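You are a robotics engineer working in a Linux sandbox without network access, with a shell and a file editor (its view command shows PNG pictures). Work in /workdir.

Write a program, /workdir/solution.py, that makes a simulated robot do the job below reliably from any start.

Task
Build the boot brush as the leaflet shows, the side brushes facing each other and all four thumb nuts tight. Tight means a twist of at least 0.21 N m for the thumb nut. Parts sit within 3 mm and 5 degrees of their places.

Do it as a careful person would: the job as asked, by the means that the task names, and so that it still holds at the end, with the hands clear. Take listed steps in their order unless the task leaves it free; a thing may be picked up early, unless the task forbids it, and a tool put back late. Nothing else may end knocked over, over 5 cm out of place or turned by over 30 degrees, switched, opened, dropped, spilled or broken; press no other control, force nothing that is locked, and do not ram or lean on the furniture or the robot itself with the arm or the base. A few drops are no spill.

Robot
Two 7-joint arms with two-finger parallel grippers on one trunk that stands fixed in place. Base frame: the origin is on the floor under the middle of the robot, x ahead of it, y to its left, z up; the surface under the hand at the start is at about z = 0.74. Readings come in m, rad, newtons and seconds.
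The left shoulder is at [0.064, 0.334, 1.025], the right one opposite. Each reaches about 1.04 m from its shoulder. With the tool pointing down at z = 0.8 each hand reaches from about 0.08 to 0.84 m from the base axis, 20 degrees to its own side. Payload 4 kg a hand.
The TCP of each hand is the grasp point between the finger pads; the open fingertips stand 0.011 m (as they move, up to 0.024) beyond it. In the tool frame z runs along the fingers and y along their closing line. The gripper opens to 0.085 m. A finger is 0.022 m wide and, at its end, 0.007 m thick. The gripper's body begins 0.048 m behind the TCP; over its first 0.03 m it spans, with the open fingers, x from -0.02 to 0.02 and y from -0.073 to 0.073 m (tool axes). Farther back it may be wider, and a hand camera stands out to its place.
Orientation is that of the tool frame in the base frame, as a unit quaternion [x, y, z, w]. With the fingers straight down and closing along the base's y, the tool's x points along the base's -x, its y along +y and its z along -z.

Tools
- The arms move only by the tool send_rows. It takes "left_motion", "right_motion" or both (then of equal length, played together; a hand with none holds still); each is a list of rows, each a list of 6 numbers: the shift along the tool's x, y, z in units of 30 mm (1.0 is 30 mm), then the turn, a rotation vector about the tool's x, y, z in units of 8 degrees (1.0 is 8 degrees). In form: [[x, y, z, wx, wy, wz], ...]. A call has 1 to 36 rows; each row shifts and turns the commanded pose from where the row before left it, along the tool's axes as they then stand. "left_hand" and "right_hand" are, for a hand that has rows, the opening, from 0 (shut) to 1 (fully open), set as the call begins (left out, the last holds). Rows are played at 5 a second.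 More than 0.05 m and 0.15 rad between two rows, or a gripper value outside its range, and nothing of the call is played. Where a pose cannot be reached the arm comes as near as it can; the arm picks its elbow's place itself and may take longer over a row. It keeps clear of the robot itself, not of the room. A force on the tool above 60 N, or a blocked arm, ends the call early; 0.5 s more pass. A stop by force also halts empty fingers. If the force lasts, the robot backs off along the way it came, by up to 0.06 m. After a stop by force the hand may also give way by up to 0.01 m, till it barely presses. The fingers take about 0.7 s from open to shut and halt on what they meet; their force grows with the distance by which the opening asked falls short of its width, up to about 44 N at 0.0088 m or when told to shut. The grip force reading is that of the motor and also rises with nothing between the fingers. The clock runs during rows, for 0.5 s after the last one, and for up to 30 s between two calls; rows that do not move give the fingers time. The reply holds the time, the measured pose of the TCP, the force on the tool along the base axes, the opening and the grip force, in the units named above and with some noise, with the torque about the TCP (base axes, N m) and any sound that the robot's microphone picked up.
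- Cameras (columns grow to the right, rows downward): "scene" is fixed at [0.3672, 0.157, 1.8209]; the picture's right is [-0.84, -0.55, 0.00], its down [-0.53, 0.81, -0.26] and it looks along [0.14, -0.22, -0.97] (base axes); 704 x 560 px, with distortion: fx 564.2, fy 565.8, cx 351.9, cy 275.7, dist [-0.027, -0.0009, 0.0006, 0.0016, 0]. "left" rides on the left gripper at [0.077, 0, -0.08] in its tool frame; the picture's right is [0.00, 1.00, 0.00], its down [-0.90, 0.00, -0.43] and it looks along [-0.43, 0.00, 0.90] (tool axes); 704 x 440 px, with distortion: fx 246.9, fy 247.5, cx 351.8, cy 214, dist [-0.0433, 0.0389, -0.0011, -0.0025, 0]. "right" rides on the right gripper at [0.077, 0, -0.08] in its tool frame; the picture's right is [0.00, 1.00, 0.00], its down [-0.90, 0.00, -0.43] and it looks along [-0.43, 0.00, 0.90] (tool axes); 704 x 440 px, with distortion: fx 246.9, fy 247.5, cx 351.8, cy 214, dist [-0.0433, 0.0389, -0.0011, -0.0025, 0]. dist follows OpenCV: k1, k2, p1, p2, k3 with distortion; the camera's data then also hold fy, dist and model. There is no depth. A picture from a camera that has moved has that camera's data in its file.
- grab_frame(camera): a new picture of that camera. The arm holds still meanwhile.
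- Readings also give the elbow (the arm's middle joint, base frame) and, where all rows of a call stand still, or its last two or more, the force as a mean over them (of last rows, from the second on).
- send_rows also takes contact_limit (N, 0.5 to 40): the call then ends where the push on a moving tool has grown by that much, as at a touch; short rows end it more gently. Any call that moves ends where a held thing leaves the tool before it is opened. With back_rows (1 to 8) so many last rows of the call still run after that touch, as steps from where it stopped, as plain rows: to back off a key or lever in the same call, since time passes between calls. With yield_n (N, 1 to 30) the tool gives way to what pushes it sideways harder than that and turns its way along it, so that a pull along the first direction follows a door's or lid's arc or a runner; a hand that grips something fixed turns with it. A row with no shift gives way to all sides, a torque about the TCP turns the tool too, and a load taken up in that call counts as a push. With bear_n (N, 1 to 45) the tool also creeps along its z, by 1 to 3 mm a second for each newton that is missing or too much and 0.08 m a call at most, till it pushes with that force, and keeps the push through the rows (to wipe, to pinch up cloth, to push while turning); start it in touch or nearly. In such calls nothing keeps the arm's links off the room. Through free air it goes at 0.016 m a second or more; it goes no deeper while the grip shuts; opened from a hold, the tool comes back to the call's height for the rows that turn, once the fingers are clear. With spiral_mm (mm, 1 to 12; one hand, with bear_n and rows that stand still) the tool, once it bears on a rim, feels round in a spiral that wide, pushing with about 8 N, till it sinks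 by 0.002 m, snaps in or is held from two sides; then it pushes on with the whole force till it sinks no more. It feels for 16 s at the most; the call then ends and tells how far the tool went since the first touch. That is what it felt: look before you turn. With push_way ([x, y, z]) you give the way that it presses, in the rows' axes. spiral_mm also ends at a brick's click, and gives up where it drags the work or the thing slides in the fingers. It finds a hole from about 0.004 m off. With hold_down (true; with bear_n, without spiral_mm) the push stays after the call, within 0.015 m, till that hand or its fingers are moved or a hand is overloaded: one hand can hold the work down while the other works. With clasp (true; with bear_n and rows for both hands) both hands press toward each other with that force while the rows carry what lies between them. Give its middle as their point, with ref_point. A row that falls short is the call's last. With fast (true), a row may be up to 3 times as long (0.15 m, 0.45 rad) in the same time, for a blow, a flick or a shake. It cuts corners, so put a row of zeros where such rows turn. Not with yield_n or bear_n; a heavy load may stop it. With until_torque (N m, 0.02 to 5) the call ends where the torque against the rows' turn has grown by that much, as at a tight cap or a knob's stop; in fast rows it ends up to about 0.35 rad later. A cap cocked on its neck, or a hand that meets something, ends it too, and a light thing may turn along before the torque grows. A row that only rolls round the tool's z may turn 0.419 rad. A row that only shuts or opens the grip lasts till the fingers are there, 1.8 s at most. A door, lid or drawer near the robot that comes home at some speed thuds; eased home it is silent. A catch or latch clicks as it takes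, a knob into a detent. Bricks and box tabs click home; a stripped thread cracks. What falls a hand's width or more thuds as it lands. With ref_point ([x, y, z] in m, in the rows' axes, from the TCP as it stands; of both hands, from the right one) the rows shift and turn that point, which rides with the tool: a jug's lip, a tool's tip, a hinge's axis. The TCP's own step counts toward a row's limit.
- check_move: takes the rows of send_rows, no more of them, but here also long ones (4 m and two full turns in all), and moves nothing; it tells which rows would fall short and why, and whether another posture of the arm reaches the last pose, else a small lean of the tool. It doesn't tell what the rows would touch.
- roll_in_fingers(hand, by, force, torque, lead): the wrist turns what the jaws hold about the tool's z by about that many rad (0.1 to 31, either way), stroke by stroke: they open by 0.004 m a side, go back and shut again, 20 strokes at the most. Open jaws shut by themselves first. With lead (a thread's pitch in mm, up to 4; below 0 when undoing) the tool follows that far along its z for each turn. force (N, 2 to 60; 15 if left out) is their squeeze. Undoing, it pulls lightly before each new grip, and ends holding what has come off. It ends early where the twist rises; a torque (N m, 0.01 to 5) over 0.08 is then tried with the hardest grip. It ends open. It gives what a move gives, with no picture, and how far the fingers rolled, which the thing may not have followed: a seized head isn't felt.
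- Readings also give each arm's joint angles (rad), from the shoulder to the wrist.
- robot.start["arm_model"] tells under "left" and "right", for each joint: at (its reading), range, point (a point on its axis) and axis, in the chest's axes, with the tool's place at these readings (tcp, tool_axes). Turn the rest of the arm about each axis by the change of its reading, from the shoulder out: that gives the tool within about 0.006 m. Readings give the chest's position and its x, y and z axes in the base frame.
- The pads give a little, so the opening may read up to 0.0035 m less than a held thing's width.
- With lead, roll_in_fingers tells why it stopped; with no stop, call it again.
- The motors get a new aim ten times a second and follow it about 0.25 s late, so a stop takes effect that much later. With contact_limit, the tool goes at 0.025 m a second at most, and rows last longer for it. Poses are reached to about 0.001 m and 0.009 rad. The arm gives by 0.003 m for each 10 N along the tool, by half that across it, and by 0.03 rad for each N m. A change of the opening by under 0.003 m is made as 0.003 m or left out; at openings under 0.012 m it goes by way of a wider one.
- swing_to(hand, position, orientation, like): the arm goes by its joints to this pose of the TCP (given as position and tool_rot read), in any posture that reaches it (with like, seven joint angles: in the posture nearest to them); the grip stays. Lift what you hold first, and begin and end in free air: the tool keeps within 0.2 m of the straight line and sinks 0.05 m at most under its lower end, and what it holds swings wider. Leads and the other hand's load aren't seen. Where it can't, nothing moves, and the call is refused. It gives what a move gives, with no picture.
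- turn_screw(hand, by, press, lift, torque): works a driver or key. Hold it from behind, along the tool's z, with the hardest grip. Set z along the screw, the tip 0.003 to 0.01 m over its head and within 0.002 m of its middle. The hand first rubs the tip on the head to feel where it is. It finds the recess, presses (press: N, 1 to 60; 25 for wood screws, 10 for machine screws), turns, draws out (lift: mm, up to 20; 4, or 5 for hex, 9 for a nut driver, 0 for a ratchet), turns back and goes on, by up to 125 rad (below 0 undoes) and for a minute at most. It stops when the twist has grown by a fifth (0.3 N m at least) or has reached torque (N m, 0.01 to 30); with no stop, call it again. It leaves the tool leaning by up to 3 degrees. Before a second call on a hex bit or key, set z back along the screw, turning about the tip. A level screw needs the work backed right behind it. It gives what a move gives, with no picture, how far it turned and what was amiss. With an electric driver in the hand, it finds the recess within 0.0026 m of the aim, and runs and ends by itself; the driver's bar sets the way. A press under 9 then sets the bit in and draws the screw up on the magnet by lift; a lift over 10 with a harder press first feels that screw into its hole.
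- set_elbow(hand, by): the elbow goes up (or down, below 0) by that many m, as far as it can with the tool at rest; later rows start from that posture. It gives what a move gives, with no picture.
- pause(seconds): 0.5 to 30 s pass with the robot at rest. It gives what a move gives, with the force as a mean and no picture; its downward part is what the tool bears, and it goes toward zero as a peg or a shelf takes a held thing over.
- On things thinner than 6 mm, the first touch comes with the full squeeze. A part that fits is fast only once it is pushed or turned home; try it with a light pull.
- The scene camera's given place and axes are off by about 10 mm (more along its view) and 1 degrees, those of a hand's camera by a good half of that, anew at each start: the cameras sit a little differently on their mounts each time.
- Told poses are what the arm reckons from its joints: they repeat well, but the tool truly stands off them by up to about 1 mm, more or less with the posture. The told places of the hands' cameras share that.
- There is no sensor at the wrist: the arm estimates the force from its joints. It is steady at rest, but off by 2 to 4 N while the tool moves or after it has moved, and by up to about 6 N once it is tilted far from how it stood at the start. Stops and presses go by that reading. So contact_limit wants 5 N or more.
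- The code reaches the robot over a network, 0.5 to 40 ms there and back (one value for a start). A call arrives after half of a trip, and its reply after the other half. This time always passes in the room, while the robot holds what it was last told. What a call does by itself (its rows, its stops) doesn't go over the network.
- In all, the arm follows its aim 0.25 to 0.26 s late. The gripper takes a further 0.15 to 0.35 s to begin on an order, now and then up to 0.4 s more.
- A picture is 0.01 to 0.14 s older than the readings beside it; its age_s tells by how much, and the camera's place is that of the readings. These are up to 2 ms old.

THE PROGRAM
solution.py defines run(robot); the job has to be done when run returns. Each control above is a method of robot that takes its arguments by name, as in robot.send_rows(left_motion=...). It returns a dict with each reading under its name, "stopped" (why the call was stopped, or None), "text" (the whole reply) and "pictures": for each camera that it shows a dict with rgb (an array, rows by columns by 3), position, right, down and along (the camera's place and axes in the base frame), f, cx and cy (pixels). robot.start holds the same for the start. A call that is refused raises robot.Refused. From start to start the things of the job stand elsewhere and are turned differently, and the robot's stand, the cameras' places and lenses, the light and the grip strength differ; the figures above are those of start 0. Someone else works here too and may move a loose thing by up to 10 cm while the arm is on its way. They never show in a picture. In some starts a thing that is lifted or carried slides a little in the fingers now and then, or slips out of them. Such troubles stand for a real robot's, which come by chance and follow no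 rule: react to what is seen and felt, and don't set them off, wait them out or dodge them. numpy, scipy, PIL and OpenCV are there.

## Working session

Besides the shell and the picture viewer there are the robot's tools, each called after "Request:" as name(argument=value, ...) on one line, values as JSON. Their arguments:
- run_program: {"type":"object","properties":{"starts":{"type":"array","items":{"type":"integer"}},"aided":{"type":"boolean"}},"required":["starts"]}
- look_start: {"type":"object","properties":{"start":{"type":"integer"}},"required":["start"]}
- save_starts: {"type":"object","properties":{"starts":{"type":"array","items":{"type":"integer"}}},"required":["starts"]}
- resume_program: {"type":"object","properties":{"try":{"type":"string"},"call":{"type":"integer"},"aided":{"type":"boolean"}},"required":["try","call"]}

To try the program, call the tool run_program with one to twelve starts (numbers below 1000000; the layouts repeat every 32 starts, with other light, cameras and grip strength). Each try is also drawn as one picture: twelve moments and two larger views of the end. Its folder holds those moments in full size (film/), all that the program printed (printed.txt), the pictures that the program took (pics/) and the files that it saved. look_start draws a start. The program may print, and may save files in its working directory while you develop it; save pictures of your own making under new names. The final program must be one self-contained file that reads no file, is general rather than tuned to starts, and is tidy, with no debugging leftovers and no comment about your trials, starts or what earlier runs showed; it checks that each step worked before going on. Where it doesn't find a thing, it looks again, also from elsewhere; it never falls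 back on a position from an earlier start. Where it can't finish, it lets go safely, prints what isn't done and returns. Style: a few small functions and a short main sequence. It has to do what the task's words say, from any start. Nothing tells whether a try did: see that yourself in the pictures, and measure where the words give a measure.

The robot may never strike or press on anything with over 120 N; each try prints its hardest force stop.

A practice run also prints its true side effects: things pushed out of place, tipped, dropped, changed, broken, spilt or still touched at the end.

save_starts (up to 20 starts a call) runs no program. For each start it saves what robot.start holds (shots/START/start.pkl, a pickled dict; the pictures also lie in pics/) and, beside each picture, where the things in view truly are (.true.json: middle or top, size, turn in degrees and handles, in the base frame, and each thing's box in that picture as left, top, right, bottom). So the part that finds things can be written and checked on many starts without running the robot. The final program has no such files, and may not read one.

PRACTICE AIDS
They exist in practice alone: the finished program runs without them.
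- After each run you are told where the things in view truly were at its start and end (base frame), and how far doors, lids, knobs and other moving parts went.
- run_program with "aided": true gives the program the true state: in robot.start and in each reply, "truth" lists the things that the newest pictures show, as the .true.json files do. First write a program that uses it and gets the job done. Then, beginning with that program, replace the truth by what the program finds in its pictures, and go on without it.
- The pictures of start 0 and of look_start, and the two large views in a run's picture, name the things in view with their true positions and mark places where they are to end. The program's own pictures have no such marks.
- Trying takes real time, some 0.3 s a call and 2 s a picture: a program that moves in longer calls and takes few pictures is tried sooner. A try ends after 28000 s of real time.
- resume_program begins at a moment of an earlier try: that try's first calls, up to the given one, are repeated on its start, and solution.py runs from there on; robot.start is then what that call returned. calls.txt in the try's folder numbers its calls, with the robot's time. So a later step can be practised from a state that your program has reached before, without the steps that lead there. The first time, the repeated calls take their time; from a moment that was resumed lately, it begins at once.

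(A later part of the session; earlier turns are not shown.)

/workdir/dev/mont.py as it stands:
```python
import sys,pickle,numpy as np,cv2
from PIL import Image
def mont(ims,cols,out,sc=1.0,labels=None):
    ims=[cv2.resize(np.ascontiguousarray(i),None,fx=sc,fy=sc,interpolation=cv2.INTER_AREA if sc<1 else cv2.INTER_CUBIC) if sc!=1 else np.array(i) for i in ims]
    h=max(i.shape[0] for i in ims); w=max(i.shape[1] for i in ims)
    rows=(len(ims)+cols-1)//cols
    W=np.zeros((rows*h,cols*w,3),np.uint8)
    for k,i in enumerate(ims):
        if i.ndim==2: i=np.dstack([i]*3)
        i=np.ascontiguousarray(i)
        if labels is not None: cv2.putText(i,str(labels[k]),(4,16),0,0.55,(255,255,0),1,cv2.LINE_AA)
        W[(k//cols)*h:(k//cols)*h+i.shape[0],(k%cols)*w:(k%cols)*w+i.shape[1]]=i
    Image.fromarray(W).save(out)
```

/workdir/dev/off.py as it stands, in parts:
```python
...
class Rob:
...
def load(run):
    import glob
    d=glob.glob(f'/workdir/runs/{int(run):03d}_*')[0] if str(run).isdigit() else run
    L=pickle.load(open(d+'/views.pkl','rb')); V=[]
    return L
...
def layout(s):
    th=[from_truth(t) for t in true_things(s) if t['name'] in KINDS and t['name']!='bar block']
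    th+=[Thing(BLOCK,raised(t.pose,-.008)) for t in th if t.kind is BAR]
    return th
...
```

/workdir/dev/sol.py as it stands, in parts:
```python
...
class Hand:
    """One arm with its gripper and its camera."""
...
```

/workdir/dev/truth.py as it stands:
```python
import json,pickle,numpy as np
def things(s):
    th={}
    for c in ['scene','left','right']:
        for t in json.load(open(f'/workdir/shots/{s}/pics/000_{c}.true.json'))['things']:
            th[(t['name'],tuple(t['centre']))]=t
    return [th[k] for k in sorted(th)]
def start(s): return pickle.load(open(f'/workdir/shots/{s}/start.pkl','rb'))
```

Request:
resume_program(try="016_start0", call=143, aided=true)

```text
start 0: the program ran to its end; ended at 538 s after 16 calls; force stops 0; side effects: none; picture: runs/018_start0/film.png
truly, at the start (base frame, m): boot brush base middle [0.501, -0.104, 0.79], turned -89.0 degrees; sole brush middle [0.426, 0.264, 0.759], turned -88.0 degrees; sole brush middle [0.708, 0.025, 0.759], turned -165.0 degrees; sole brush middle [0.64, 0.133, 0.759], turned -108.0 degrees; mud bar middle [0.741, 0.193, 0.771], turned -111.0 degrees; side brush middle [0.496, 0.093, 0.76], turned -90.0 degrees; side brush middle [0.662, -0.306, 0.76], turned -89.0 degrees; post spacer middle [0.544, -0.424, 0.757], turned 162.0 degrees; post spacer middle [0.435, -0.346, 0.757], turned -158.0 degrees; post spacer middle [0.489, -0.369, 0.757], turned 11.0 degrees; post spacer middle [0.618, -0.495, 0.757], turned 11.0 degrees; thumb nut middle [0.646, -0.438, 0.748], turned 176.0 degrees; thumb nut middle [0.787, -0.433, 0.748], turned -120.0 degrees; thumb nut middle [0.701, -0.514, 0.748], turned -31.0 degrees; thumb nut middle [0.419, -0.438, 0.748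], turned 122.0 degrees
truly, at the end (base frame, m): boot brush base middle [0.501, -0.104, 0.79], turned -89.0 degrees; sole brush middle [0.519, -0.103, 0.773], turned -89.0 degrees; sole brush middle [0.582, -0.102, 0.773], turned 91.0 degrees; sole brush middle [0.457, -0.104, 0.773], turned -89.0 degrees; mud bar middle [0.405, -0.1, 0.791], turned -88.0 degrees; side brush middle [0.505, -0.166, 0.807], turned 91.0 degrees; side brush middle [0.511, -0.018, 0.809], turned -89.0 degrees; post spacer middle [0.454, -0.205, 0.771], turned -80.0 degrees; post spacer middle [0.571, -0.003, 0.772], turned -163.0 degrees; post spacer middle [0.451, -0.005, 0.772], turned 111.0 degrees; post spacer middle [0.574, -0.203, 0.771], turned 45.0 degrees; thumb nut middle [0.646, -0.438, 0.748], turned 176.0 degrees; thumb nut middle [0.787, -0.433, 0.748], turned -120.0 degrees; thumb nut middle [0.701, -0.514, 0.748], turned -31.0 degrees; thumb nut middle [0.454, -0.205, 0.837], turned 148.0 degrees
  start: t391 tcp[ 455.8 -204.2  856.5] w44.1 F[ 0.   0.7 -0.9] T[-0.05 -0.07 -0.15] gf0.1 stop= | fingers rolled: 12.497 strokes: 5
      [([0.454, -0.205, 0.84], 143.0, 0)] [([0.501, -0.104, 0.79], -89.0, 0)] real 1
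[ 0.763  0.578  0.691  1.883 -0.492  0.887 -2.281]
  roll -2.00: t394 tcp[ 456.1 -203.9  856.7] w39.9 F[0.3 1.  1.1] T[-0.21  0.11  0.01] gf0.1 stop= | 
      [-0.25   0.67  -0.822  1.843  0.578  0.915 -1.302] [ 0.3079 -0.4009  1.358 ] ["right joints allow a turn about the tool's z of: [3.316, -4.887]"]
  roll 5.20: t398 tcp[ 454.9 -203.4  855.2] w29.3 F[-1.4  0.6  1.4] T[-0.09 -0.25  0.02] gf3.2 stop=stopped in row 12 (right hand): the held thing left the tool; the commanded pose is now th | right hand out of reach, approached as far as the arm can: row 12 (row 12: joint 6, 7 at its end (1 is at the shoulder); short by 0.001 m and 0.052 rad)
      [ 1.11   1.023  1.508  1.895 -1.049  1.386 -2.983] [ 0.2321 -0.0099  1.2379] ["right joints allow a turn about the tool's z of: [0.175, -6.283]"]
      [([0.454, -0.205, 0.839], -20.0, 0)] [([0.501, -0.104, 0.79], -89.0, 0)] real 17
  tight 0.25: t425 tcp[ 455.5 -204.1  855.3] w44.1 F[-1.6  1.4  1. ] T[-0.18 -0.33 -0.03] gf0.2 stop= | fingers rolled: 3.002 strokes: 3
      [([0.454, -0.205, 0.839], 170.0, 0)] [([0.501, -0.104, 0.79], -89.0, 0)] real 74
  tight 0.35: t443 tcp[ 455.5 -204.2  855.3] w44.1 F[-2.2  0.6 -0.8] T[-0.18 -0.35  0.08] gf0.1 stop= | fingers rolled: 3.002 strokes: 3
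      [([0.454, -0.205, 0.838], -2.0, 0)] [([0.501, -0.104, 0.79], -89.0, 0)] real 119
  tight 0.5: t461 tcp[ 456.  -203.4  855.4] w44.1 F[-0.1  0.9  0.1] T[-0.15 -0.02 -0.13] gf0.0 stop= | fingers rolled: 3.002 strokes: 2
      [([0.454, -0.205, 0.838], -174.0, 0)] [([0.501, -0.104, 0.79], -89.0, 0)] real 161
  tight 0.8: t488 tcp[ 456.  -204.1  854.5] w43.7 F[-1.   1.7 -0.6] T[-0.38 -0.24 -0.02] gf0.0 stop= | fingers rolled: 3.002 strokes: 3
      [([0.454, -0.205, 0.837], 148.0, 0)] [([0.501, -0.104, 0.79], -89.0, 0)] real 224
  tight 1.2: t514 tcp[ 456.2 -204.   854.3] w44.1 F[-1.5  1.2  0.7] T[-0.46 -0.32 -0.13] gf0.0 stop= | fingers rolled: 3.002 strokes: 3
      [([0.454, -0.205, 0.837], 148.0, 0)] [([0.501, -0.104, 0.79], -89.0, 0)] real 269
  tight 2: t538 tcp[ 456.  -203.9  854.7] w43.3 F[-1.5  0.6 -0.9] T[-0.15 -0.11 -0.1 ] gf0.0 stop= | fingers rolled: 3.002 strokes: 3
      [([0.454, -0.205, 0.837], 148.0, 0)] [([0.501, -0.104, 0.79], -89.0, 0)] real 321
```

```bash
cd /workdir; cut -c1-260 runs/018_start0/printed.txt
```

```text
  start: t391 tcp[ 455.8 -204.2  856.5] w44.1 F[ 0.   0.7 -0.9] T[-0.05 -0.07 -0.15] gf0.1 stop= | fingers rolled: 12.497 strokes: 5
      [([0.454, -0.205, 0.84], 143.0, 0)] [([0.501, -0.104, 0.79], -89.0, 0)] real 1
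[ 0.763  0.578  0.691  1.883 -0.492  0.887 -2.281]
  roll -2.00: t394 tcp[ 456.1 -203.9  856.7] w39.9 F[0.3 1.  1.1] T[-0.21  0.11  0.01] gf0.1 stop= | 
      [-0.25   0.67  -0.822  1.843  0.578  0.915 -1.302] [ 0.3079 -0.4009  1.358 ] ["right joints allow a turn about the tool's z of: [3.316, -4.887]"]
  roll 5.20: t398 tcp[ 454.9 -203.4  855.2] w29.3 F[-1.4  0.6  1.4] T[-0.09 -0.25  0.02] gf3.2 stop=stopped in row 12 (right hand): the held thing left the tool; the commanded pose is now th | right hand out of reach, approached as far as the arm can: row 12 (
      [ 1.11   1.023  1.508  1.895 -1.049  1.386 -2.983] [ 0.2321 -0.0099  1.2379] ["right joints allow a turn about the tool's z of: [0.175, -6.283]"]
      [([0.454, -0.205, 0.839], -20.0, 0)] [([0.501, -0.104, 0.79], -89.0, 0)] real 17
  tight 0.25: t425 tcp[ 455.5 -204.1  855.3] w44.1 F[-1.6  1.4  1. ] T[-0.18 -0.33 -0.03] gf0.2 stop= | fingers rolled: 3.002 strokes: 3
      [([0.454, -0.205, 0.839], 170.0, 0)] [([0.501, -0.104, 0.79], -89.0, 0)] real 74
  tight 0.35: t443 tcp[ 455.5 -204.2  855.3] w44.1 F[-2.2  0.6 -0.8] T[-0.18 -0.35  0.08] gf0.1 stop= | fingers rolled: 3.002 strokes: 3
      [([0.454, -0.205, 0.838], -2.0, 0)] [([0.501, -0.104, 0.79], -89.0, 0)] real 119
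  tight 0.5: t461 tcp[ 456.  -203.4  855.4] w44.1 F[-0.1  0.9  0.1] T[-0.15 -0.02 -0.13] gf0.0 stop= | fingers rolled: 3.002 strokes: 2
      [([0.454, -0.205, 0.838], -174.0, 0)] [([0.501, -0.104, 0.79], -89.0, 0)] real 161
  tight 0.8: t488 tcp[ 456.  -204.1  854.5] w43.7 F[-1.   1.7 -0.6] T[-0.38 -0.24 -0.02] gf0.0 stop= | fingers rolled: 3.002 strokes: 3
      [([0.454, -0.205, 0.837], 148.0, 0)] [([0.501, -0.104, 0.79], -89.0, 0)] real 224
  tight 1.2: t514 tcp[ 456.2 -204.   854.3] w44.1 F[-1.5  1.2  0.7] T[-0.46 -0.32 -0.13] gf0.0 stop= | fingers rolled: 3.002 strokes: 3
      [([0.454, -0.205, 0.837], 148.0, 0)] [([0.501, -0.104, 0.79], -89.0, 0)] real 269
  tight 2: t538 tcp[ 456.  -203.9  854.7] w43.3 F[-1.5  0.6 -0.9] T[-0.15 -0.11 -0.1 ] gf0.0 stop= | fingers rolled: 3.002 strokes: 3
      [([0.454, -0.205, 0.837], 148.0, 0)] [([0.501, -0.104, 0.79], -89.0, 0)] real 321
```

```bash
cd /workdir/dev; python3 - <<'E'
from off import *
P={}
for s in range(32):
    for t in layout(s): P.setdefault(t.kind.name,[]).append(t.middle)
for k,v in P.items(): v=np.array(v); print(k,v.min(0)[:2],v.max(0)[:2])
S=np.array([np.r_[start(s)['left_position'],start(s)['right_position']] for s in range(32)]); print(S.min(0),S.max(0))
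S=np.array([np.r_[Hand(Rob(start(s)),'left').shoulder,Hand(Rob(start(s)),'right').shoulder] for s in range(32)]); print(S.min(0),S.max(0))
print(json.load(open('/workdir/shots/0/pics/000_scene.true.json')).keys() if (json:=__import__('json')) else 0)
E
ls -la --time-style=full-iso ../runs | tail -12 | awk '{print $7,$9}'
```

```text
base [ 0.501 -0.192] [0.711 0.1  ]
mud bar [0.595 0.147] [0.873 0.449]
spacer [ 0.359 -0.505] [0.87  0.082]
side brush [ 0.429 -0.527] [0.802 0.424]
sole brush [ 0.393 -0.011] [0.84  0.518]
thumb nut [ 0.377 -0.601] [1.007 0.038]
bar block [0.595 0.147] [0.873 0.449]
[ 0.3753  0.0055  1.0311  0.3939 -0.5152  1.027 ] [ 0.5411  0.2783  1.1267  0.5006 -0.1217  1.1227]
[ 0.0598  0.3298  1.0246  0.0598 -0.3302  1.0246] [ 0.0602  0.3302  1.025   0.0602 -0.3298  1.025 ]
dict_keys(['time_s', 'things'])
20:44:04.487534409 007_start18
20:45:00.927536472 008_start0
21:06:05.359582686 009_start0
21:12:40.951597144 010_start0
21:13:56.363599900 011_start0
21:23:03.011619880 012_start0
21:31:38.719638729 013_start0
21:35:10.743646478 014_start0
21:39:49.107656652 015_start0
21:45:24.875668924 016_start0
21:55:19.947690673 017_start0
22:04:16.083710269 018_start0
```

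```bash
cd /workdir; ls; ls dev dev/src runs; wc -l dev/src/*.py dev/*.py; cat dev/build.sh
```

```text
dev
pics
runs
shots
solution.py
start0
dev:
build.sh
corr0R.npy
dbg.py
e1.py
e2.py
e3.py
e4.py
ex.py
explib.py
geo.py
mont.py
off.py
sol.py
src
t1.py
t10.py
t11.py
t12.py
t13.py
t14.py
t15.py
t1b.py
t2.py
t3.py
t4.py
t5.py
t6.py
t7.py
t8.py
t9.py
truth.py

dev/src:
10_geometry.py
20_shapes.py
30_vision.py
40_arm.py
50_plan.py

runs:
003_start14
004_start0
005_start0
006_start0
007_start18
008_start0
009_start0
010_start0
011_start0
012_start0
013_start0
014_start0
015_start0
016_start0
017_start0
018_start0
    75 dev/src/10_geometry.py
   155 dev/src/20_shapes.py
   275 dev/src/30_vision.py
   142 dev/src/40_arm.py
   100 dev/src/50_plan.py
    24 dev/dbg.py
    42 dev/e1.py
    45 dev/e2.py
    67 dev/e3.py
    19 dev/e4.py
    69 dev/ex.py
    55 dev/explib.py
    35 dev/geo.py
    13 dev/mont.py
    47 dev/off.py
   747 dev/sol.py
    38 dev/t1.py
    15 dev/t10.py
    15 dev/t11.py
    19 dev/t12.py
    26 dev/t13.py
    35 dev/t14.py
    24 dev/t15.py
    37 dev/t1b.py
    20 dev/t2.py
     9 dev/t3.py
    16 dev/t4.py
    29 dev/t5.py
    10 dev/t6.py
    11 dev/t7.py
    45 dev/t8.py
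    11 dev/t9.py
     8 dev/truth.py
  2278 total
#!/bin/bash
# usage: build.sh [extra files appended]
cd /workdir; cat dev/src/[0-9]*.py > dev/sol.py; cat dev/sol.py "$@" > solution.py; python3 -c "import ast;ast.parse(open('solution.py').read())"
```

```bash
cd /workdir; cat dev/src/10_geometry.py dev/src/20_shapes.py
```

```text
"""Builds the boot brush as its leaflet shows: sole brushes, mud bar, spacers, side brushes, thumb nuts.

Things are found by fitting their shapes to the hand cameras' pictures, after each camera has been
calibrated on the base plate. Poses are 4 x 4 matrices in metres; shapes are written in millimetres.
"""
from dataclasses import dataclass
from functools import lru_cache
from itertools import product

import cv2
import numpy as np
from scipy.spatial.transform import Rotation

MM = 0.001
DEG = np.pi / 180
TABLE = 0.74
inv = np.linalg.inv
norm = np.linalg.norm


class Setback(Exception):
    """A step did not work; it may be tried again after a new look."""


# ---------------------------------------------------------------- geometry

def pose(position=(0, 0, 0), turn=(0, 0, 0)):
    """The pose with this position and this rotation vector."""
    matrix = np.eye(4)
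    matrix[:3, :3] = cv2.Rodrigues(np.array(turn, float))[0]
    matrix[:3, 3] = position
    return matrix


def spin(angle):
    return pose(turn=(0, 0, angle))


def raised(frame, height):
    return pose((0, 0, height)) @ frame


def turn_of(frame):
    return Rotation.from_matrix(frame[:3, :3]).as_rotvec()


def heading(frame):
    return np.arctan2(frame[1, 0], frame[0, 0])


def slant(frame):
    """How far the frame's z axis stands off the upward direction."""
    return np.arccos(np.clip(frame[2, 2], -1, 1))


def wrap(angle):
    return (angle + np.pi) % (2 * np.pi) - np.pi


def apply(frame, points):
    return np.asarray(points) @ frame[:3, :3].T + frame[:3, 3]


def unit(vectors):
    return vectors / np.maximum(norm(vectors, axis=-1, keepdims=True), 1e-12)


def nudged(frame, step, pivot):
    """The frame after a shift and a turn (six numbers) along the axes of the pivot."""
    return pivot @ pose(step[:3], step[3:]) @ inv(pivot) @ frame


DOWN = pose(turn=(0, np.pi, 0))


# ---------------------------------------------------------------- shapes

UNSEEN, BLUE, GREEN, WOOD, RUST, BLACK, WHITE, BRASS, STEEL, HOLE = range(10)


class Solid:
    """A convex upright prism of one colour. A HOLE is only the mouth of a bore."""

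    def __init__(self, outline, low, high, colour, sharp=True):
        outline = np.asarray(outline, float)
        self.colour = colour
        bottom, top = (np.c_[outline, np.full(len(outline), z)] * MM for z in (low, high))
        self.corners = np.r_[bottom, top]
        up = np.array([0, 0, 1.0])
        sides = unit(np.cross(np.roll(top, -1, 0) - top, up))
        self.normals = np.r_[sides, [up, -up]]
        self.offsets = np.r_[(sides * top).sum(1), high * MM, -low * MM]
        self.edges = []
        for k in range(len(outline) if sharp else 0):
            following = (k + 1) % len(outline)
            self.add_edge(top[k], top[following], sides[k], up, crease=True)
            if high > low:
                self.add_edge(bottom[k], bottom[following], sides[k], -up, crease=False)
                self.add_edge(bottom[k], top[k], sides[k], sides[k - 1], crease=False)

    def add_edge(self, start, end, face, other_face, crease):
        """Samples an edge: point, direction, both faces' normals, colour, whether it shows as a crease."""
        length = norm(end - start)
        count = int(np.clip(length / (2.5 * MM), 1, 4 + length / (5 * MM)))
        for share in (np.arange(count) + 0.5) / count:
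            self.edges.append(np.r_[start + share * (end - start), (end - start) / length,
                                    face, other_face, self.colour, crease])

    def hides(self, points, eye):
        """Which of the points this solid hides from the eye."""
        depth = self.offsets - 0.2 * MM - points @ self.normals.T
        rate = (eye - points) @ self.normals.T
        crossing = depth / np.where(abs(rate) < 1e-12, 1e-12, rate)
        enter = np.where(rate < 0, crossing, 0).max(1)
        leave = np.where(rate >= 0, crossing, 1).min(1)
        return np.maximum(enter, 0) < np.minimum(leave, 1)


def box(xs, ys, zs, colour=BLACK, sharp=True):
    (x0, x1), (y0, y1) = sorted(xs), sorted(ys)
    return Solid([(x0, y0), (x1, y0), (x1, y1), (x0, y1)], *zs, colour, sharp)


def rod(x, y, diameter, zs, colour, sharp=True):
    angles = np.linspace(0, 2 * np.pi, 12 if diameter < 12 else 32, endpoint=False)
    radius = diameter / 2 / np.cos(angles[1] / 2)
    return Solid(np.c_[x + radius * np.cos(angles), y + radius * np.sin(angles)], *zs, colour, sharp)


def bore(x, y, diameter, z):
    return rod(x, y, diameter, (z, z), HOLE)


@dataclass(eq=False)
class Kind:
    """A kind of thing. Its frame lies under its middle, x along its length; the fingers close along y."""
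    name: str
    solids: list
    colour: int                 # the colour that gives it away
    period: float               # it looks the same after this turn about z; 0 if it is round
    count: int = 1
    sides: tuple = (0, 0)       # y of the faces that the fingers take
    tip_height: float = 0       # of the fingertips over its underside
    grip_offsets: tuple = (0,)  # where along x it may be taken
    entry: float = 0            # how far it slides down its pins, posts or slots

    def __post_init__(self):
        self.edges = np.array([edge for solid in self.solids for edge in solid.edges])
        self.corners = np.concatenate([solid.corners for solid in self.solids])
        self.middle = (self.corners.min(0) + self.corners.max(0)) / 2
        self.size = np.ptp(self.corners, axis=0)
        self.width = (self.sides[1] - self.sides[0]) * MM


PLATE = 13.7
PINS = list(product((-62, 0, 62), (-36, 36)))
POSTS = list(product((-66.9, 53.1), (-100, 100)))
SLOT = -114

BASE = Kind("base", [box((-129.4, 92.7), (-124.5, 124.5), (0, 12.5), GREEN)]
            + [rod(x, y, 6.4, (22.8, 23.8), WHITE) for x, y in PINS]
            + [rod(x, y, 7.5, (PLATE, 88.5), GREEN) for x, y in POSTS]
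            + [rod(x, y, 7.5, (88.5, 96.7), WHITE) for x, y in POSTS]
            + [rod(x, y, 6, (96.7, 101), WHITE) for x, y in POSTS]
            + [box((SLOT - 8.3, SLOT + 8.3), (58.1 * s, 77.6 * s), (PLATE, 41.3), GREEN) for s in (-1, 1)],
            GREEN, 2 * np.pi)
SOLE = Kind("sole brush", [box((-55, 55), (-18, 18), (0, 15), WOOD),
                           box((-53, 53), (-16, 16), (15, 39), BLACK, sharp=False)],
            BLACK, np.pi, 3, (-18, 18), 3, (0, -15, 15), 10)
BAR = Kind("mud bar", [box((-70, 70), (-2, 2), (0, 46), STEEL)], STEEL, np.pi, 1, (-2, 2), 26, (0, -20, 20, -40, 40), 28)
BLOCK = Kind("bar block", [box((-40, 40), (-28, 28), (0, 8), WOOD), box((-40, 40), (-12, 12), (8, 26), WOOD)], WOOD, np.pi)
SPACER = Kind("spacer", [rod(0, 0, 22, (0, 35), WHITE), bore(0, 0, 8.7, 35)], WHITE, 0, 4, (-11, 11), 22, (0,), 87.3)
SIDE = Kind("side brush", [box((-85, 85), (-13, 13), (0, 40), WOOD),
                           box((-78, 78), (13, 42), (4, 36), RUST, sharp=False),
                           bore(-60, 0, 9.2, 40), bore(60, 0, 9.2, 40)],
            RUST, 2 * np.pi, 2, (-13, 42), 18, (0, -20, 20), 52.3)
NUT = Kind("thumb nut", [rod(0, 0, 30, (0, 17), BRASS), bore(0, 0, 9, 17)], BRASS, 0, 4, (-15, 15), 4, (0,), 12.3)


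SEATS = ([(SOLE, pose((x * MM, 0, PLATE * MM)) @ spin(np.pi / 2)) for x in (0, -62, 62)]
         + [(BAR, pose((SLOT * MM, 0, PLATE * MM)) @ spin(np.pi / 2))]
         + [(SPACER, pose(np.multiply((x, y, PLATE), MM))) for x, y in POSTS]
         + [(SIDE, pose(np.multiply((-6.9, y, PLATE + 35), MM)) @ spin(turn)) for y, turn in ((-100, 0), (100, np.pi))]
         + [(NUT, pose(np.multiply((x, y, PLATE + 75), MM))) for x, y in POSTS])


def fingertip(width):
    """How far the fingertips stand beyond the TCP at this opening."""
    return np.sqrt((57.1 * MM) ** 2 - (width / 2 - 4.9 * MM) ** 2) - 31.8 * MM


def fingers(width):
    """The fingers and their links at this opening, as boxes in the tool frame."""
    half, tip = width / 2 / MM, fingertip(width) / MM
    solids = [box((-20, 20), (-half - 33, half + 33), (-78, -48), sharp=False)]
    for s in (-1, 1):
        solids += [box((-11, 11), (s * half, s * (half + 7.5)), (tip - 7, tip), sharp=False),
                   box((-11, 11), (s * half, s * (half + 13.5)), (tip - 38, tip - 7), sharp=False),
                   box((-18, 18), (s * half * 0.7, s * (half + 31)), (-48, tip - 39), sharp=False)]
    return solids


HAND_BODY = [box((-20, 20), (-72, 72), (-95, -62), sharp=False), rod(0, 0, 84, (-310, -98), BLACK, sharp=False),
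             box((40, 100), (-18, 18), (-120, -80), sharp=False), box((-58, -30), (-18, 18), (-120, -82), sharp=False),
             box((35, 86), (-47, 47), (-172, -134), sharp=False)]


@lru_cache
def hand_points(width):
    """Points all over the hand at this opening, in the tool frame."""
    points = []
    for solid in fingers(width) + HAND_BODY:
        low, high = solid.corners.min(0), solid.corners.max(0)
        axes = [np.linspace(a, b, int((b - a) / (9 * MM)) + 2) for a, b in zip(low, high)]
        lattice = np.stack(np.meshgrid(*axes), -1).reshape(-1, 3)
        depth = (solid.offsets - lattice @ solid.normals.T).min(1)
        points.append(lattice[abs(depth) < 3 * MM])
    return np.concatenate(points)


@dataclass(eq=False)
class Thing:
    kind: Kind
    pose: np.ndarray

    @property
    def middle(self):
        return apply(self.pose, self.kind.middle)
```

```bash
cd /workdir; cat dev/src/30_vision.py
```

```text
# ---------------------------------------------------------------- vision

CAMERA = pose((0.077, 0, -0.08), (0, -25.5 * DEG, 0)) @ spin(np.pi / 2)
ON_TABLE = np.array([10 * MM, 10 * MM, 0, 0, 0, 10 * DEG])


def agreement_table():
    """How well each seen colour (column) speaks for a shape's colour (row)."""
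    table = np.full((HOLE + 1, HOLE + 1), -1.0)
    np.fill_diagonal(table, 1)
    for drawn, seen, value in [(BLACK, WOOD, 0.5), (BLACK, WHITE, 0), (BLACK, BLUE, -0.4), (BLACK, RUST, 0),
                               (RUST, WOOD, 0.2), (RUST, BLACK, 0.5), (RUST, BLUE, -0.4), (RUST, WHITE, 0),
                               (WOOD, WHITE, 0.2), (WOOD, RUST, 0), (WOOD, BLACK, -0.3), (WOOD, BRASS, -0.3),
                               (GREEN, BLACK, 0.3), (GREEN, WHITE, 0), (BRASS, BLACK, 0), (BRASS, WOOD, 0),
                               (BRASS, RUST, 0), (WHITE, WOOD, -0.3), (STEEL, WHITE, 1), (STEEL, BLUE, -0.2)]:
        table[drawn, seen] = value
    table[HOLE] = 0.5
    table[HOLE, [BLUE, GREEN]] = 0
    table[:, UNSEEN] = table[UNSEEN] = 0
    return table


AGREEMENT = agreement_table()


def colours_of(rgb):
    """Names each pixel's colour. The blue table is the reference for light and colour cast."""
    logs = np.log(cv2.GaussianBlur(rgb.astype(np.float32), (0, 0), 0.7) + 8)
    red, green, blue = logs.transpose(2, 0, 1)
    tones = np.dstack([red - blue, green - (red + blue) / 2, logs.mean(2)])
    lit = tones[tones[..., 2] > np.percentile(tones[..., 2], 45)]
    table = np.median(lit[lit[:, 0] < np.percentile(lit[:, 0], 4) + 0.1], axis=0)
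    warm, greenish, light = (tones - table).transpose(2, 0, 1)
    rules = [((light < -1.35) & (warm < 1), BLACK),
             ((warm > 0.5) & (greenish > 0.06 + 0.08 * warm), BRASS),
             ((warm < 0.5) & (greenish > 0.05) & (light < 0), GREEN),
             (warm < 0.15, BLUE), (warm < 0.48, WHITE), (warm < 1, WOOD)]
    return np.select(*zip(*rules), RUST).astype(np.uint8)


class View:
    """A hand camera's picture, with the tool's pose as it was taken."""

    def __init__(self, hand, picture):
        self.hand, self.rgb = hand, picture["rgb"].astype(np.float32)
        self.focal = np.array([picture["f"], picture["fy"]])
        self.centre = np.array([picture["cx"], picture["cy"]])
        self.lens = np.array(picture["dist"], float)
        axes = Rotation.from_matrix(np.c_[picture["right"], picture["down"], picture["along"]])
        self.tool = pose(hand.pose[:3, 3], axes.as_rotvec()) @ pose(turn=-turn_of(CAMERA))
        self.colours = colours_of(picture["rgb"])
        self.fingers = fingers(hand.width)

    @property
    def camera(self):
        return self.tool @ self.hand.mount

    def distort(self, flat):
        k1, k2, p1, p2, k3 = self.lens
        x, y = flat.T
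        r = np.minimum(x * x + y * y, 2.5)
        gain = 1 + r * (k1 + r * (k2 + r * k3))
        return np.c_[x * gain + 2 * p1 * x * y + p2 * (r + 2 * x * x), y * gain + 2 * p2 * x * y + p1 * (r + 2 * y * y)]

    def pixels(self, local):
        """The pixels of points that are given in the camera's frame."""
        flat = np.clip(local[:, :2] / np.maximum(local[:, 2:], 5 * MM), -8, 8)
        return self.distort(flat) * self.focal + self.centre

    def project(self, points):
        return self.pixels(apply(inv(self.camera), points))

    def on_level(self, pixels, z):
        """Where the rays of these pixels meet the height z."""
        seen = (np.asarray(pixels, float) - self.centre) / self.focal
        flat = seen.copy()
        for _ in range(15):
            flat += 0.7 * (seen - self.distort(flat))
        rays = np.c_[flat, np.ones(len(flat))] @ self.camera[:3, :3].T
        eye = self.camera[:3, 3]
        return eye + rays * ((z - eye[2]) / np.minimum(rays[:, 2:], -0.05))

    def draw(self, solids, frame):
        """The solids' colours as the camera would see them, and the window of the picture that they lie in."""
        local = apply(inv(self.camera) @ frame, np.concatenate([solid.corners for solid in solids]))
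        pixels, ranges = self.pixels(local), norm(local, axis=1)
        limits = self.colours.shape[::-1]
        low = np.clip(pixels.min(0) - 6, 0, np.subtract(limits, 1)).astype(int)
        high = np.clip(pixels.max(0) + 7, low + 1, limits).astype(int)
        drawing = np.zeros((high - low)[::-1], np.uint8)
        ends = np.cumsum([len(solid.corners) for solid in solids])
        spans = [(slice(end - len(solid.corners), end), solid.colour) for end, solid in zip(ends, solids)]
        for span, colour in sorted(spans, key=lambda item: -ranges[item[0]].max()):
            cv2.fillConvexPoly(drawing, cv2.convexHull(((pixels[span] - low) * 16).astype(np.int32)), colour, shift=4)
        return drawing, (slice(low[1], high[1]), slice(low[0], high[0]))

    def without(self, things=(), margin=2):
        """The picture's colours, with the fingers and these things made UNSEEN."""
        cover = np.zeros_like(self.colours)
        for solids, frame in [(self.fingers, self.tool)] + [(thing.kind.solids, thing.pose) for thing in things]:
            drawing, window = self.draw(solids, frame)
            cover[window] |= drawing
        return np.where(cv2.dilate(cover, np.ones((2 * margin + 1,) * 2, np.uint8)) > 0, UNSEEN, self.colours)


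def match_colours(view, colours, kind, frame, steps, pivot, rounds=4):
    """Moves the shape, by ever smaller multiples of the steps, to where its colours agree best with the picture."""
    def score(trial):
        drawing, window = view.draw(kind.solids, trial)
        return AGREEMENT[drawing, colours[window]].sum() * norm(apply(trial, kind.middle) - view.camera[:3, 3]) ** 1.5

    best, offset = score(frame), np.zeros(6)
    for scale in 0.5 ** np.arange(rounds):
        for _ in range(6):
            before = best
            for step, sign in product(steps, (scale, -scale)):
                value = score(nudged(frame, offset + sign * step, pivot))
                if value > best:
                    best, offset = value, offset + sign * step
            if best == before:
                break
    return nudged(frame, offset, pivot), best


def likeness(view, colours, kind, frame):
    """The shape's agreement with the picture (up to 1), the share of it that is seen, and the share of ground round it."""
    drawing, window = view.draw(kind.solids, frame)
    seen = colours[window]
    inside = (drawing > 0) & (seen != UNSEEN)
    near, far = (cv2.dilate(drawing, np.ones((size, size), np.uint8)) > 0 for size in (5, 11))
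    ring = seen[far & ~near & (seen != UNSEEN)]
    whole = cv2.contourArea(cv2.convexHull(view.project(apply(frame, kind.corners)).astype(np.float32)))
    return (AGREEMENT[drawing, seen].sum() / max(inside.sum(), 1), inside.sum() / max(whole, 1),
            np.isin(ring, (BLUE, GREEN)).sum() / max(len(ring), 1))


def edges_in_sight(view, kind, frame, others):
    """The samples of the shape's edges that show in the picture, their pixels and their outward directions there."""
    eye = apply(inv(frame), view.camera[:3, 3])
    edges = kind.edges
    facing = [((eye - edges[:, :3]) * edges[:, k:k + 3]).sum(1) > 0 for k in (6, 9)]
    shows = (facing[0] != facing[1]) | (facing[0] & (edges[:, 13] > 0))
    edges = edges[np.where(edges[:, 12] == HOLE, facing[1], shows)]
    for solids, place in [(kind.solids, frame), (view.fingers, view.tool)] + [(o.kind.solids, o.pose) for o in others]:
        into = inv(place) @ frame
        for solid in solids:
            if solid.colour != HOLE and len(edges):
                edges = edges[~solid.hides(apply(into, edges[:, :3]), apply(into, eye))]
    pixels = view.project(apply(frame, edges[:, :3]))
    along = unit(view.project(apply(frame, edges[:, :3] + 0.2 * MM * edges[:, 3:6])) - pixels)
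    inside = ((pixels > 8) & (pixels < np.subtract(view.colours.shape[::-1], 9))).all(1)
    return edges[inside], pixels[inside], (along[:, ::-1] * (1, -1))[inside]


def seek_edges(view, pixels, normals, reach):
    """How far off, along its normal, the picture's edge lies from each pixel, and how clear that edge is."""
    offsets = np.arange(-reach - 2, reach + 2.01, 0.25)
    profile = 0
    for aside in (-0.8, 0, 0.8):
        spots = (pixels + aside * normals[:, ::-1] * (1, -1))[:, None] + offsets[:, None] * normals[:, None]
        profile = profile + cv2.remap(view.rgb, spots.astype(np.float32), None, cv2.INTER_CUBIC) / 3
    slope, offsets = norm(profile[:, 4:] - profile[:, :-4], axis=2), offsets[2:-2]
    peaks = (slope >= np.roll(slope, 1, 1)) & (slope >= np.roll(slope, -1, 1)) & (abs(offsets) <= reach)
    merit = np.where(peaks, np.sqrt(slope) * np.exp(-0.7 * (offsets / reach) ** 2), 0)
    best = merit.argmax(1)
    strength = np.where(merit.max(1) > 0, slope[np.arange(len(best)), best], 0)
    weights = np.maximum(slope - 0.7 * strength[:, None], 0) * (abs(offsets - offsets[best, None]) <= 1.25)
    return weights @ offsets / np.maximum(weights.sum(1), 1e-9), np.clip((strength - 3) / 12, 0, 1)


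def edge_pairs(view, kind, frame, others, reach):
    """Points on the shape's edges, the pixels where they are found, the normals there, and weights."""
    edges, pixels, normals = edges_in_sight(view, kind, frame, others)
    offsets, weights = seek_edges(view, pixels, normals, reach) if len(edges) else (np.zeros(0), np.zeros(0))
    return edges[:, :3], pixels + offsets[:, None] * normals, normals, weights


def solve(misses, weights, guess, spread, tolerance):
    """Robust least squares over the pixel misses; the spread says how far each unknown may be from zero."""
    free = np.flatnonzero(spread)
    for _ in range(4):
        miss = misses(guess)
        slopes = np.array([(misses(guess + 1e-5 * np.eye(len(guess))[k]) - miss) / 1e-5 for k in free])
        trust = weights / (1 + (miss / tolerance) ** 2) ** 2
        prior = 1 / spread[free] ** 2
        guess = guess.copy()
        guess[free] -= np.linalg.solve((slopes * trust) @ slopes.T + np.diag(prior),
                                       (slopes * trust) @ miss + prior * guess[free])
    return guess


def fit_edges(view, kind, frame, spread=ON_TABLE, pivot=None, others=(), reaches=(4, 2.5, 1.5)):
    """Fits the shape's edges to the picture. Gives its pose and the share of its edges that are found in place."""
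    pivot = pose(frame[:3, 3]) if pivot is None else pivot
    step, to_camera = np.zeros(6), inv(view.camera)
    for reach in reaches:
        points, found, normals, weights = edge_pairs(view, kind, nudged(frame, step, pivot), others, reach)
        if len(points) < 8:
            return frame, 0.0

        def misses(trial):
            return ((view.pixels(apply(to_camera @ nudged(frame, trial, pivot), points)) - found) * normals).sum(1)

        step = solve(misses, weights, step, spread, 0.6 * reach)
    return nudged(frame, step, pivot), np.mean((abs(misses(step)) < 0.8) & (weights > 0.2))


def table_steps(kind):
    steps = np.diag([6 * MM, 6 * MM, 0, 0, 0, 8 * DEG])
    return steps[[0, 1, 5] if kind.period else [0, 1]]


def blobs(view, colours, kind, z):
    """The middles, at height z, of the patches of this kind's colour that are large enough, largest first."""
    metres = (view.camera[2, 3] - z) / view.focal[0]
    gap = np.ones((1 + 2 * int(3 * MM / metres),) * 2, np.uint8)
    mask = cv2.morphologyEx((colours == kind.colour).astype(np.uint8), cv2.MORPH_CLOSE, gap)
    mask = cv2.morphologyEx(mask, cv2.MORPH_OPEN, gap)
    found = []
    for outline in cv2.findContours(mask, cv2.RETR_EXTERNAL, cv2.CHAIN_APPROX_SIMPLE)[0]:
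        points = view.on_level(outline[:, 0], z)[:, :2].astype(np.float32)
        moments = cv2.moments(points[:, None])
        if 0.2 < moments["m00"] / np.prod(kind.size[:2]) < 12:
            found.append((moments["m00"], np.array([moments["m10"], moments["m01"]]) / moments["m00"]))
    return [middle for _, middle in sorted(found, key=lambda item: -item[0])]


def match_at(view, colours, kind, middle, rest):
    """The best pose of a shape that lies near this place in the given resting pose, at any heading."""
    trials = []
    for angle in np.arange(0, kind.period, 20 * DEG) if kind.period else [0]:
        frame = spin(angle) @ rest
        frame[:2, 3] += middle - apply(frame, kind.middle)[:2]
        trials.append(match_colours(view, colours, kind, frame, table_steps(kind), pose((*middle, 0)), rounds=1))
    best = sorted(trials, key=lambda trial: -trial[1])[:2]
    refined = [match_colours(view, colours, kind, frame, table_steps(kind), pose(apply(frame, kind.middle)))
               for frame, _ in best]
    return max(refined, key=lambda trial: trial[1])[0]


def find_base(view):
    """The base plate's pose in one picture, or None. Its pins and posts tell which way round it lies."""
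    colours = view.without(margin=12)
    loose = np.array([10 * MM, 10 * MM, 6 * MM, 0.7 * DEG, 0.7 * DEG, 5 * DEG])
    for middle in blobs(view, colours, BASE, TABLE + PLATE * MM)[:1]:
        rough = match_at(view, colours, BASE, middle, pose((0, 0, TABLE)))
        pivot = pose(apply(rough, BASE.middle))
        fits = []
        for angle in np.arange(4) * np.pi / 2:
            frame = pivot @ spin(angle) @ inv(pivot) @ rough
            frame = match_colours(view, colours, BASE, frame, table_steps(BASE), pivot)[0]
            fits.append(fit_edges(view, BASE, frame, loose, reaches=(6, 4, 2.5, 1.5)))
        fits.sort(key=lambda fit: -fit[1])
        if fits[0][1] > max(0.5, fits[1][1] + 0.08):
            return fits[0][0]
    return None


def fit_mount(views, bases):
    """The camera's true place on the hand, the base's pose and the miss in pixels, from a first fit in each view."""
    base = pose((*bases[0][:2, 3], TABLE)) @ spin(heading(bases[0]))
    spread = np.r_[[8 * MM] * 3, [0.7 * DEG] * 3, 30 * MM, 30 * MM, 0, 0, 0, 5 * DEG]
    step, told = np.zeros(12), views[0].hand.mount

    def misses(trial):
        mount, frame = told @ pose(trial[:3], trial[3:6]), base @ pose(trial[6:9], trial[9:])
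        return np.concatenate([((view.pixels(apply(inv(view.tool @ mount) @ frame, points)) - found) * normals).sum(1)
                               for view, (points, found, normals, _) in zip(views, pairs)])

    pairs = [edge_pairs(view, BASE, frame, (), 1.5) for view, frame in zip(views, bases)]
    for tolerance in (30, 5, 1.5, 1):
        step = solve(misses, np.concatenate([pair[3] for pair in pairs]), step, spread, tolerance)
    return told @ pose(step[:3], step[3:6]), base @ pose(step[6:9], step[9:]), np.median(abs(misses(step)))
```

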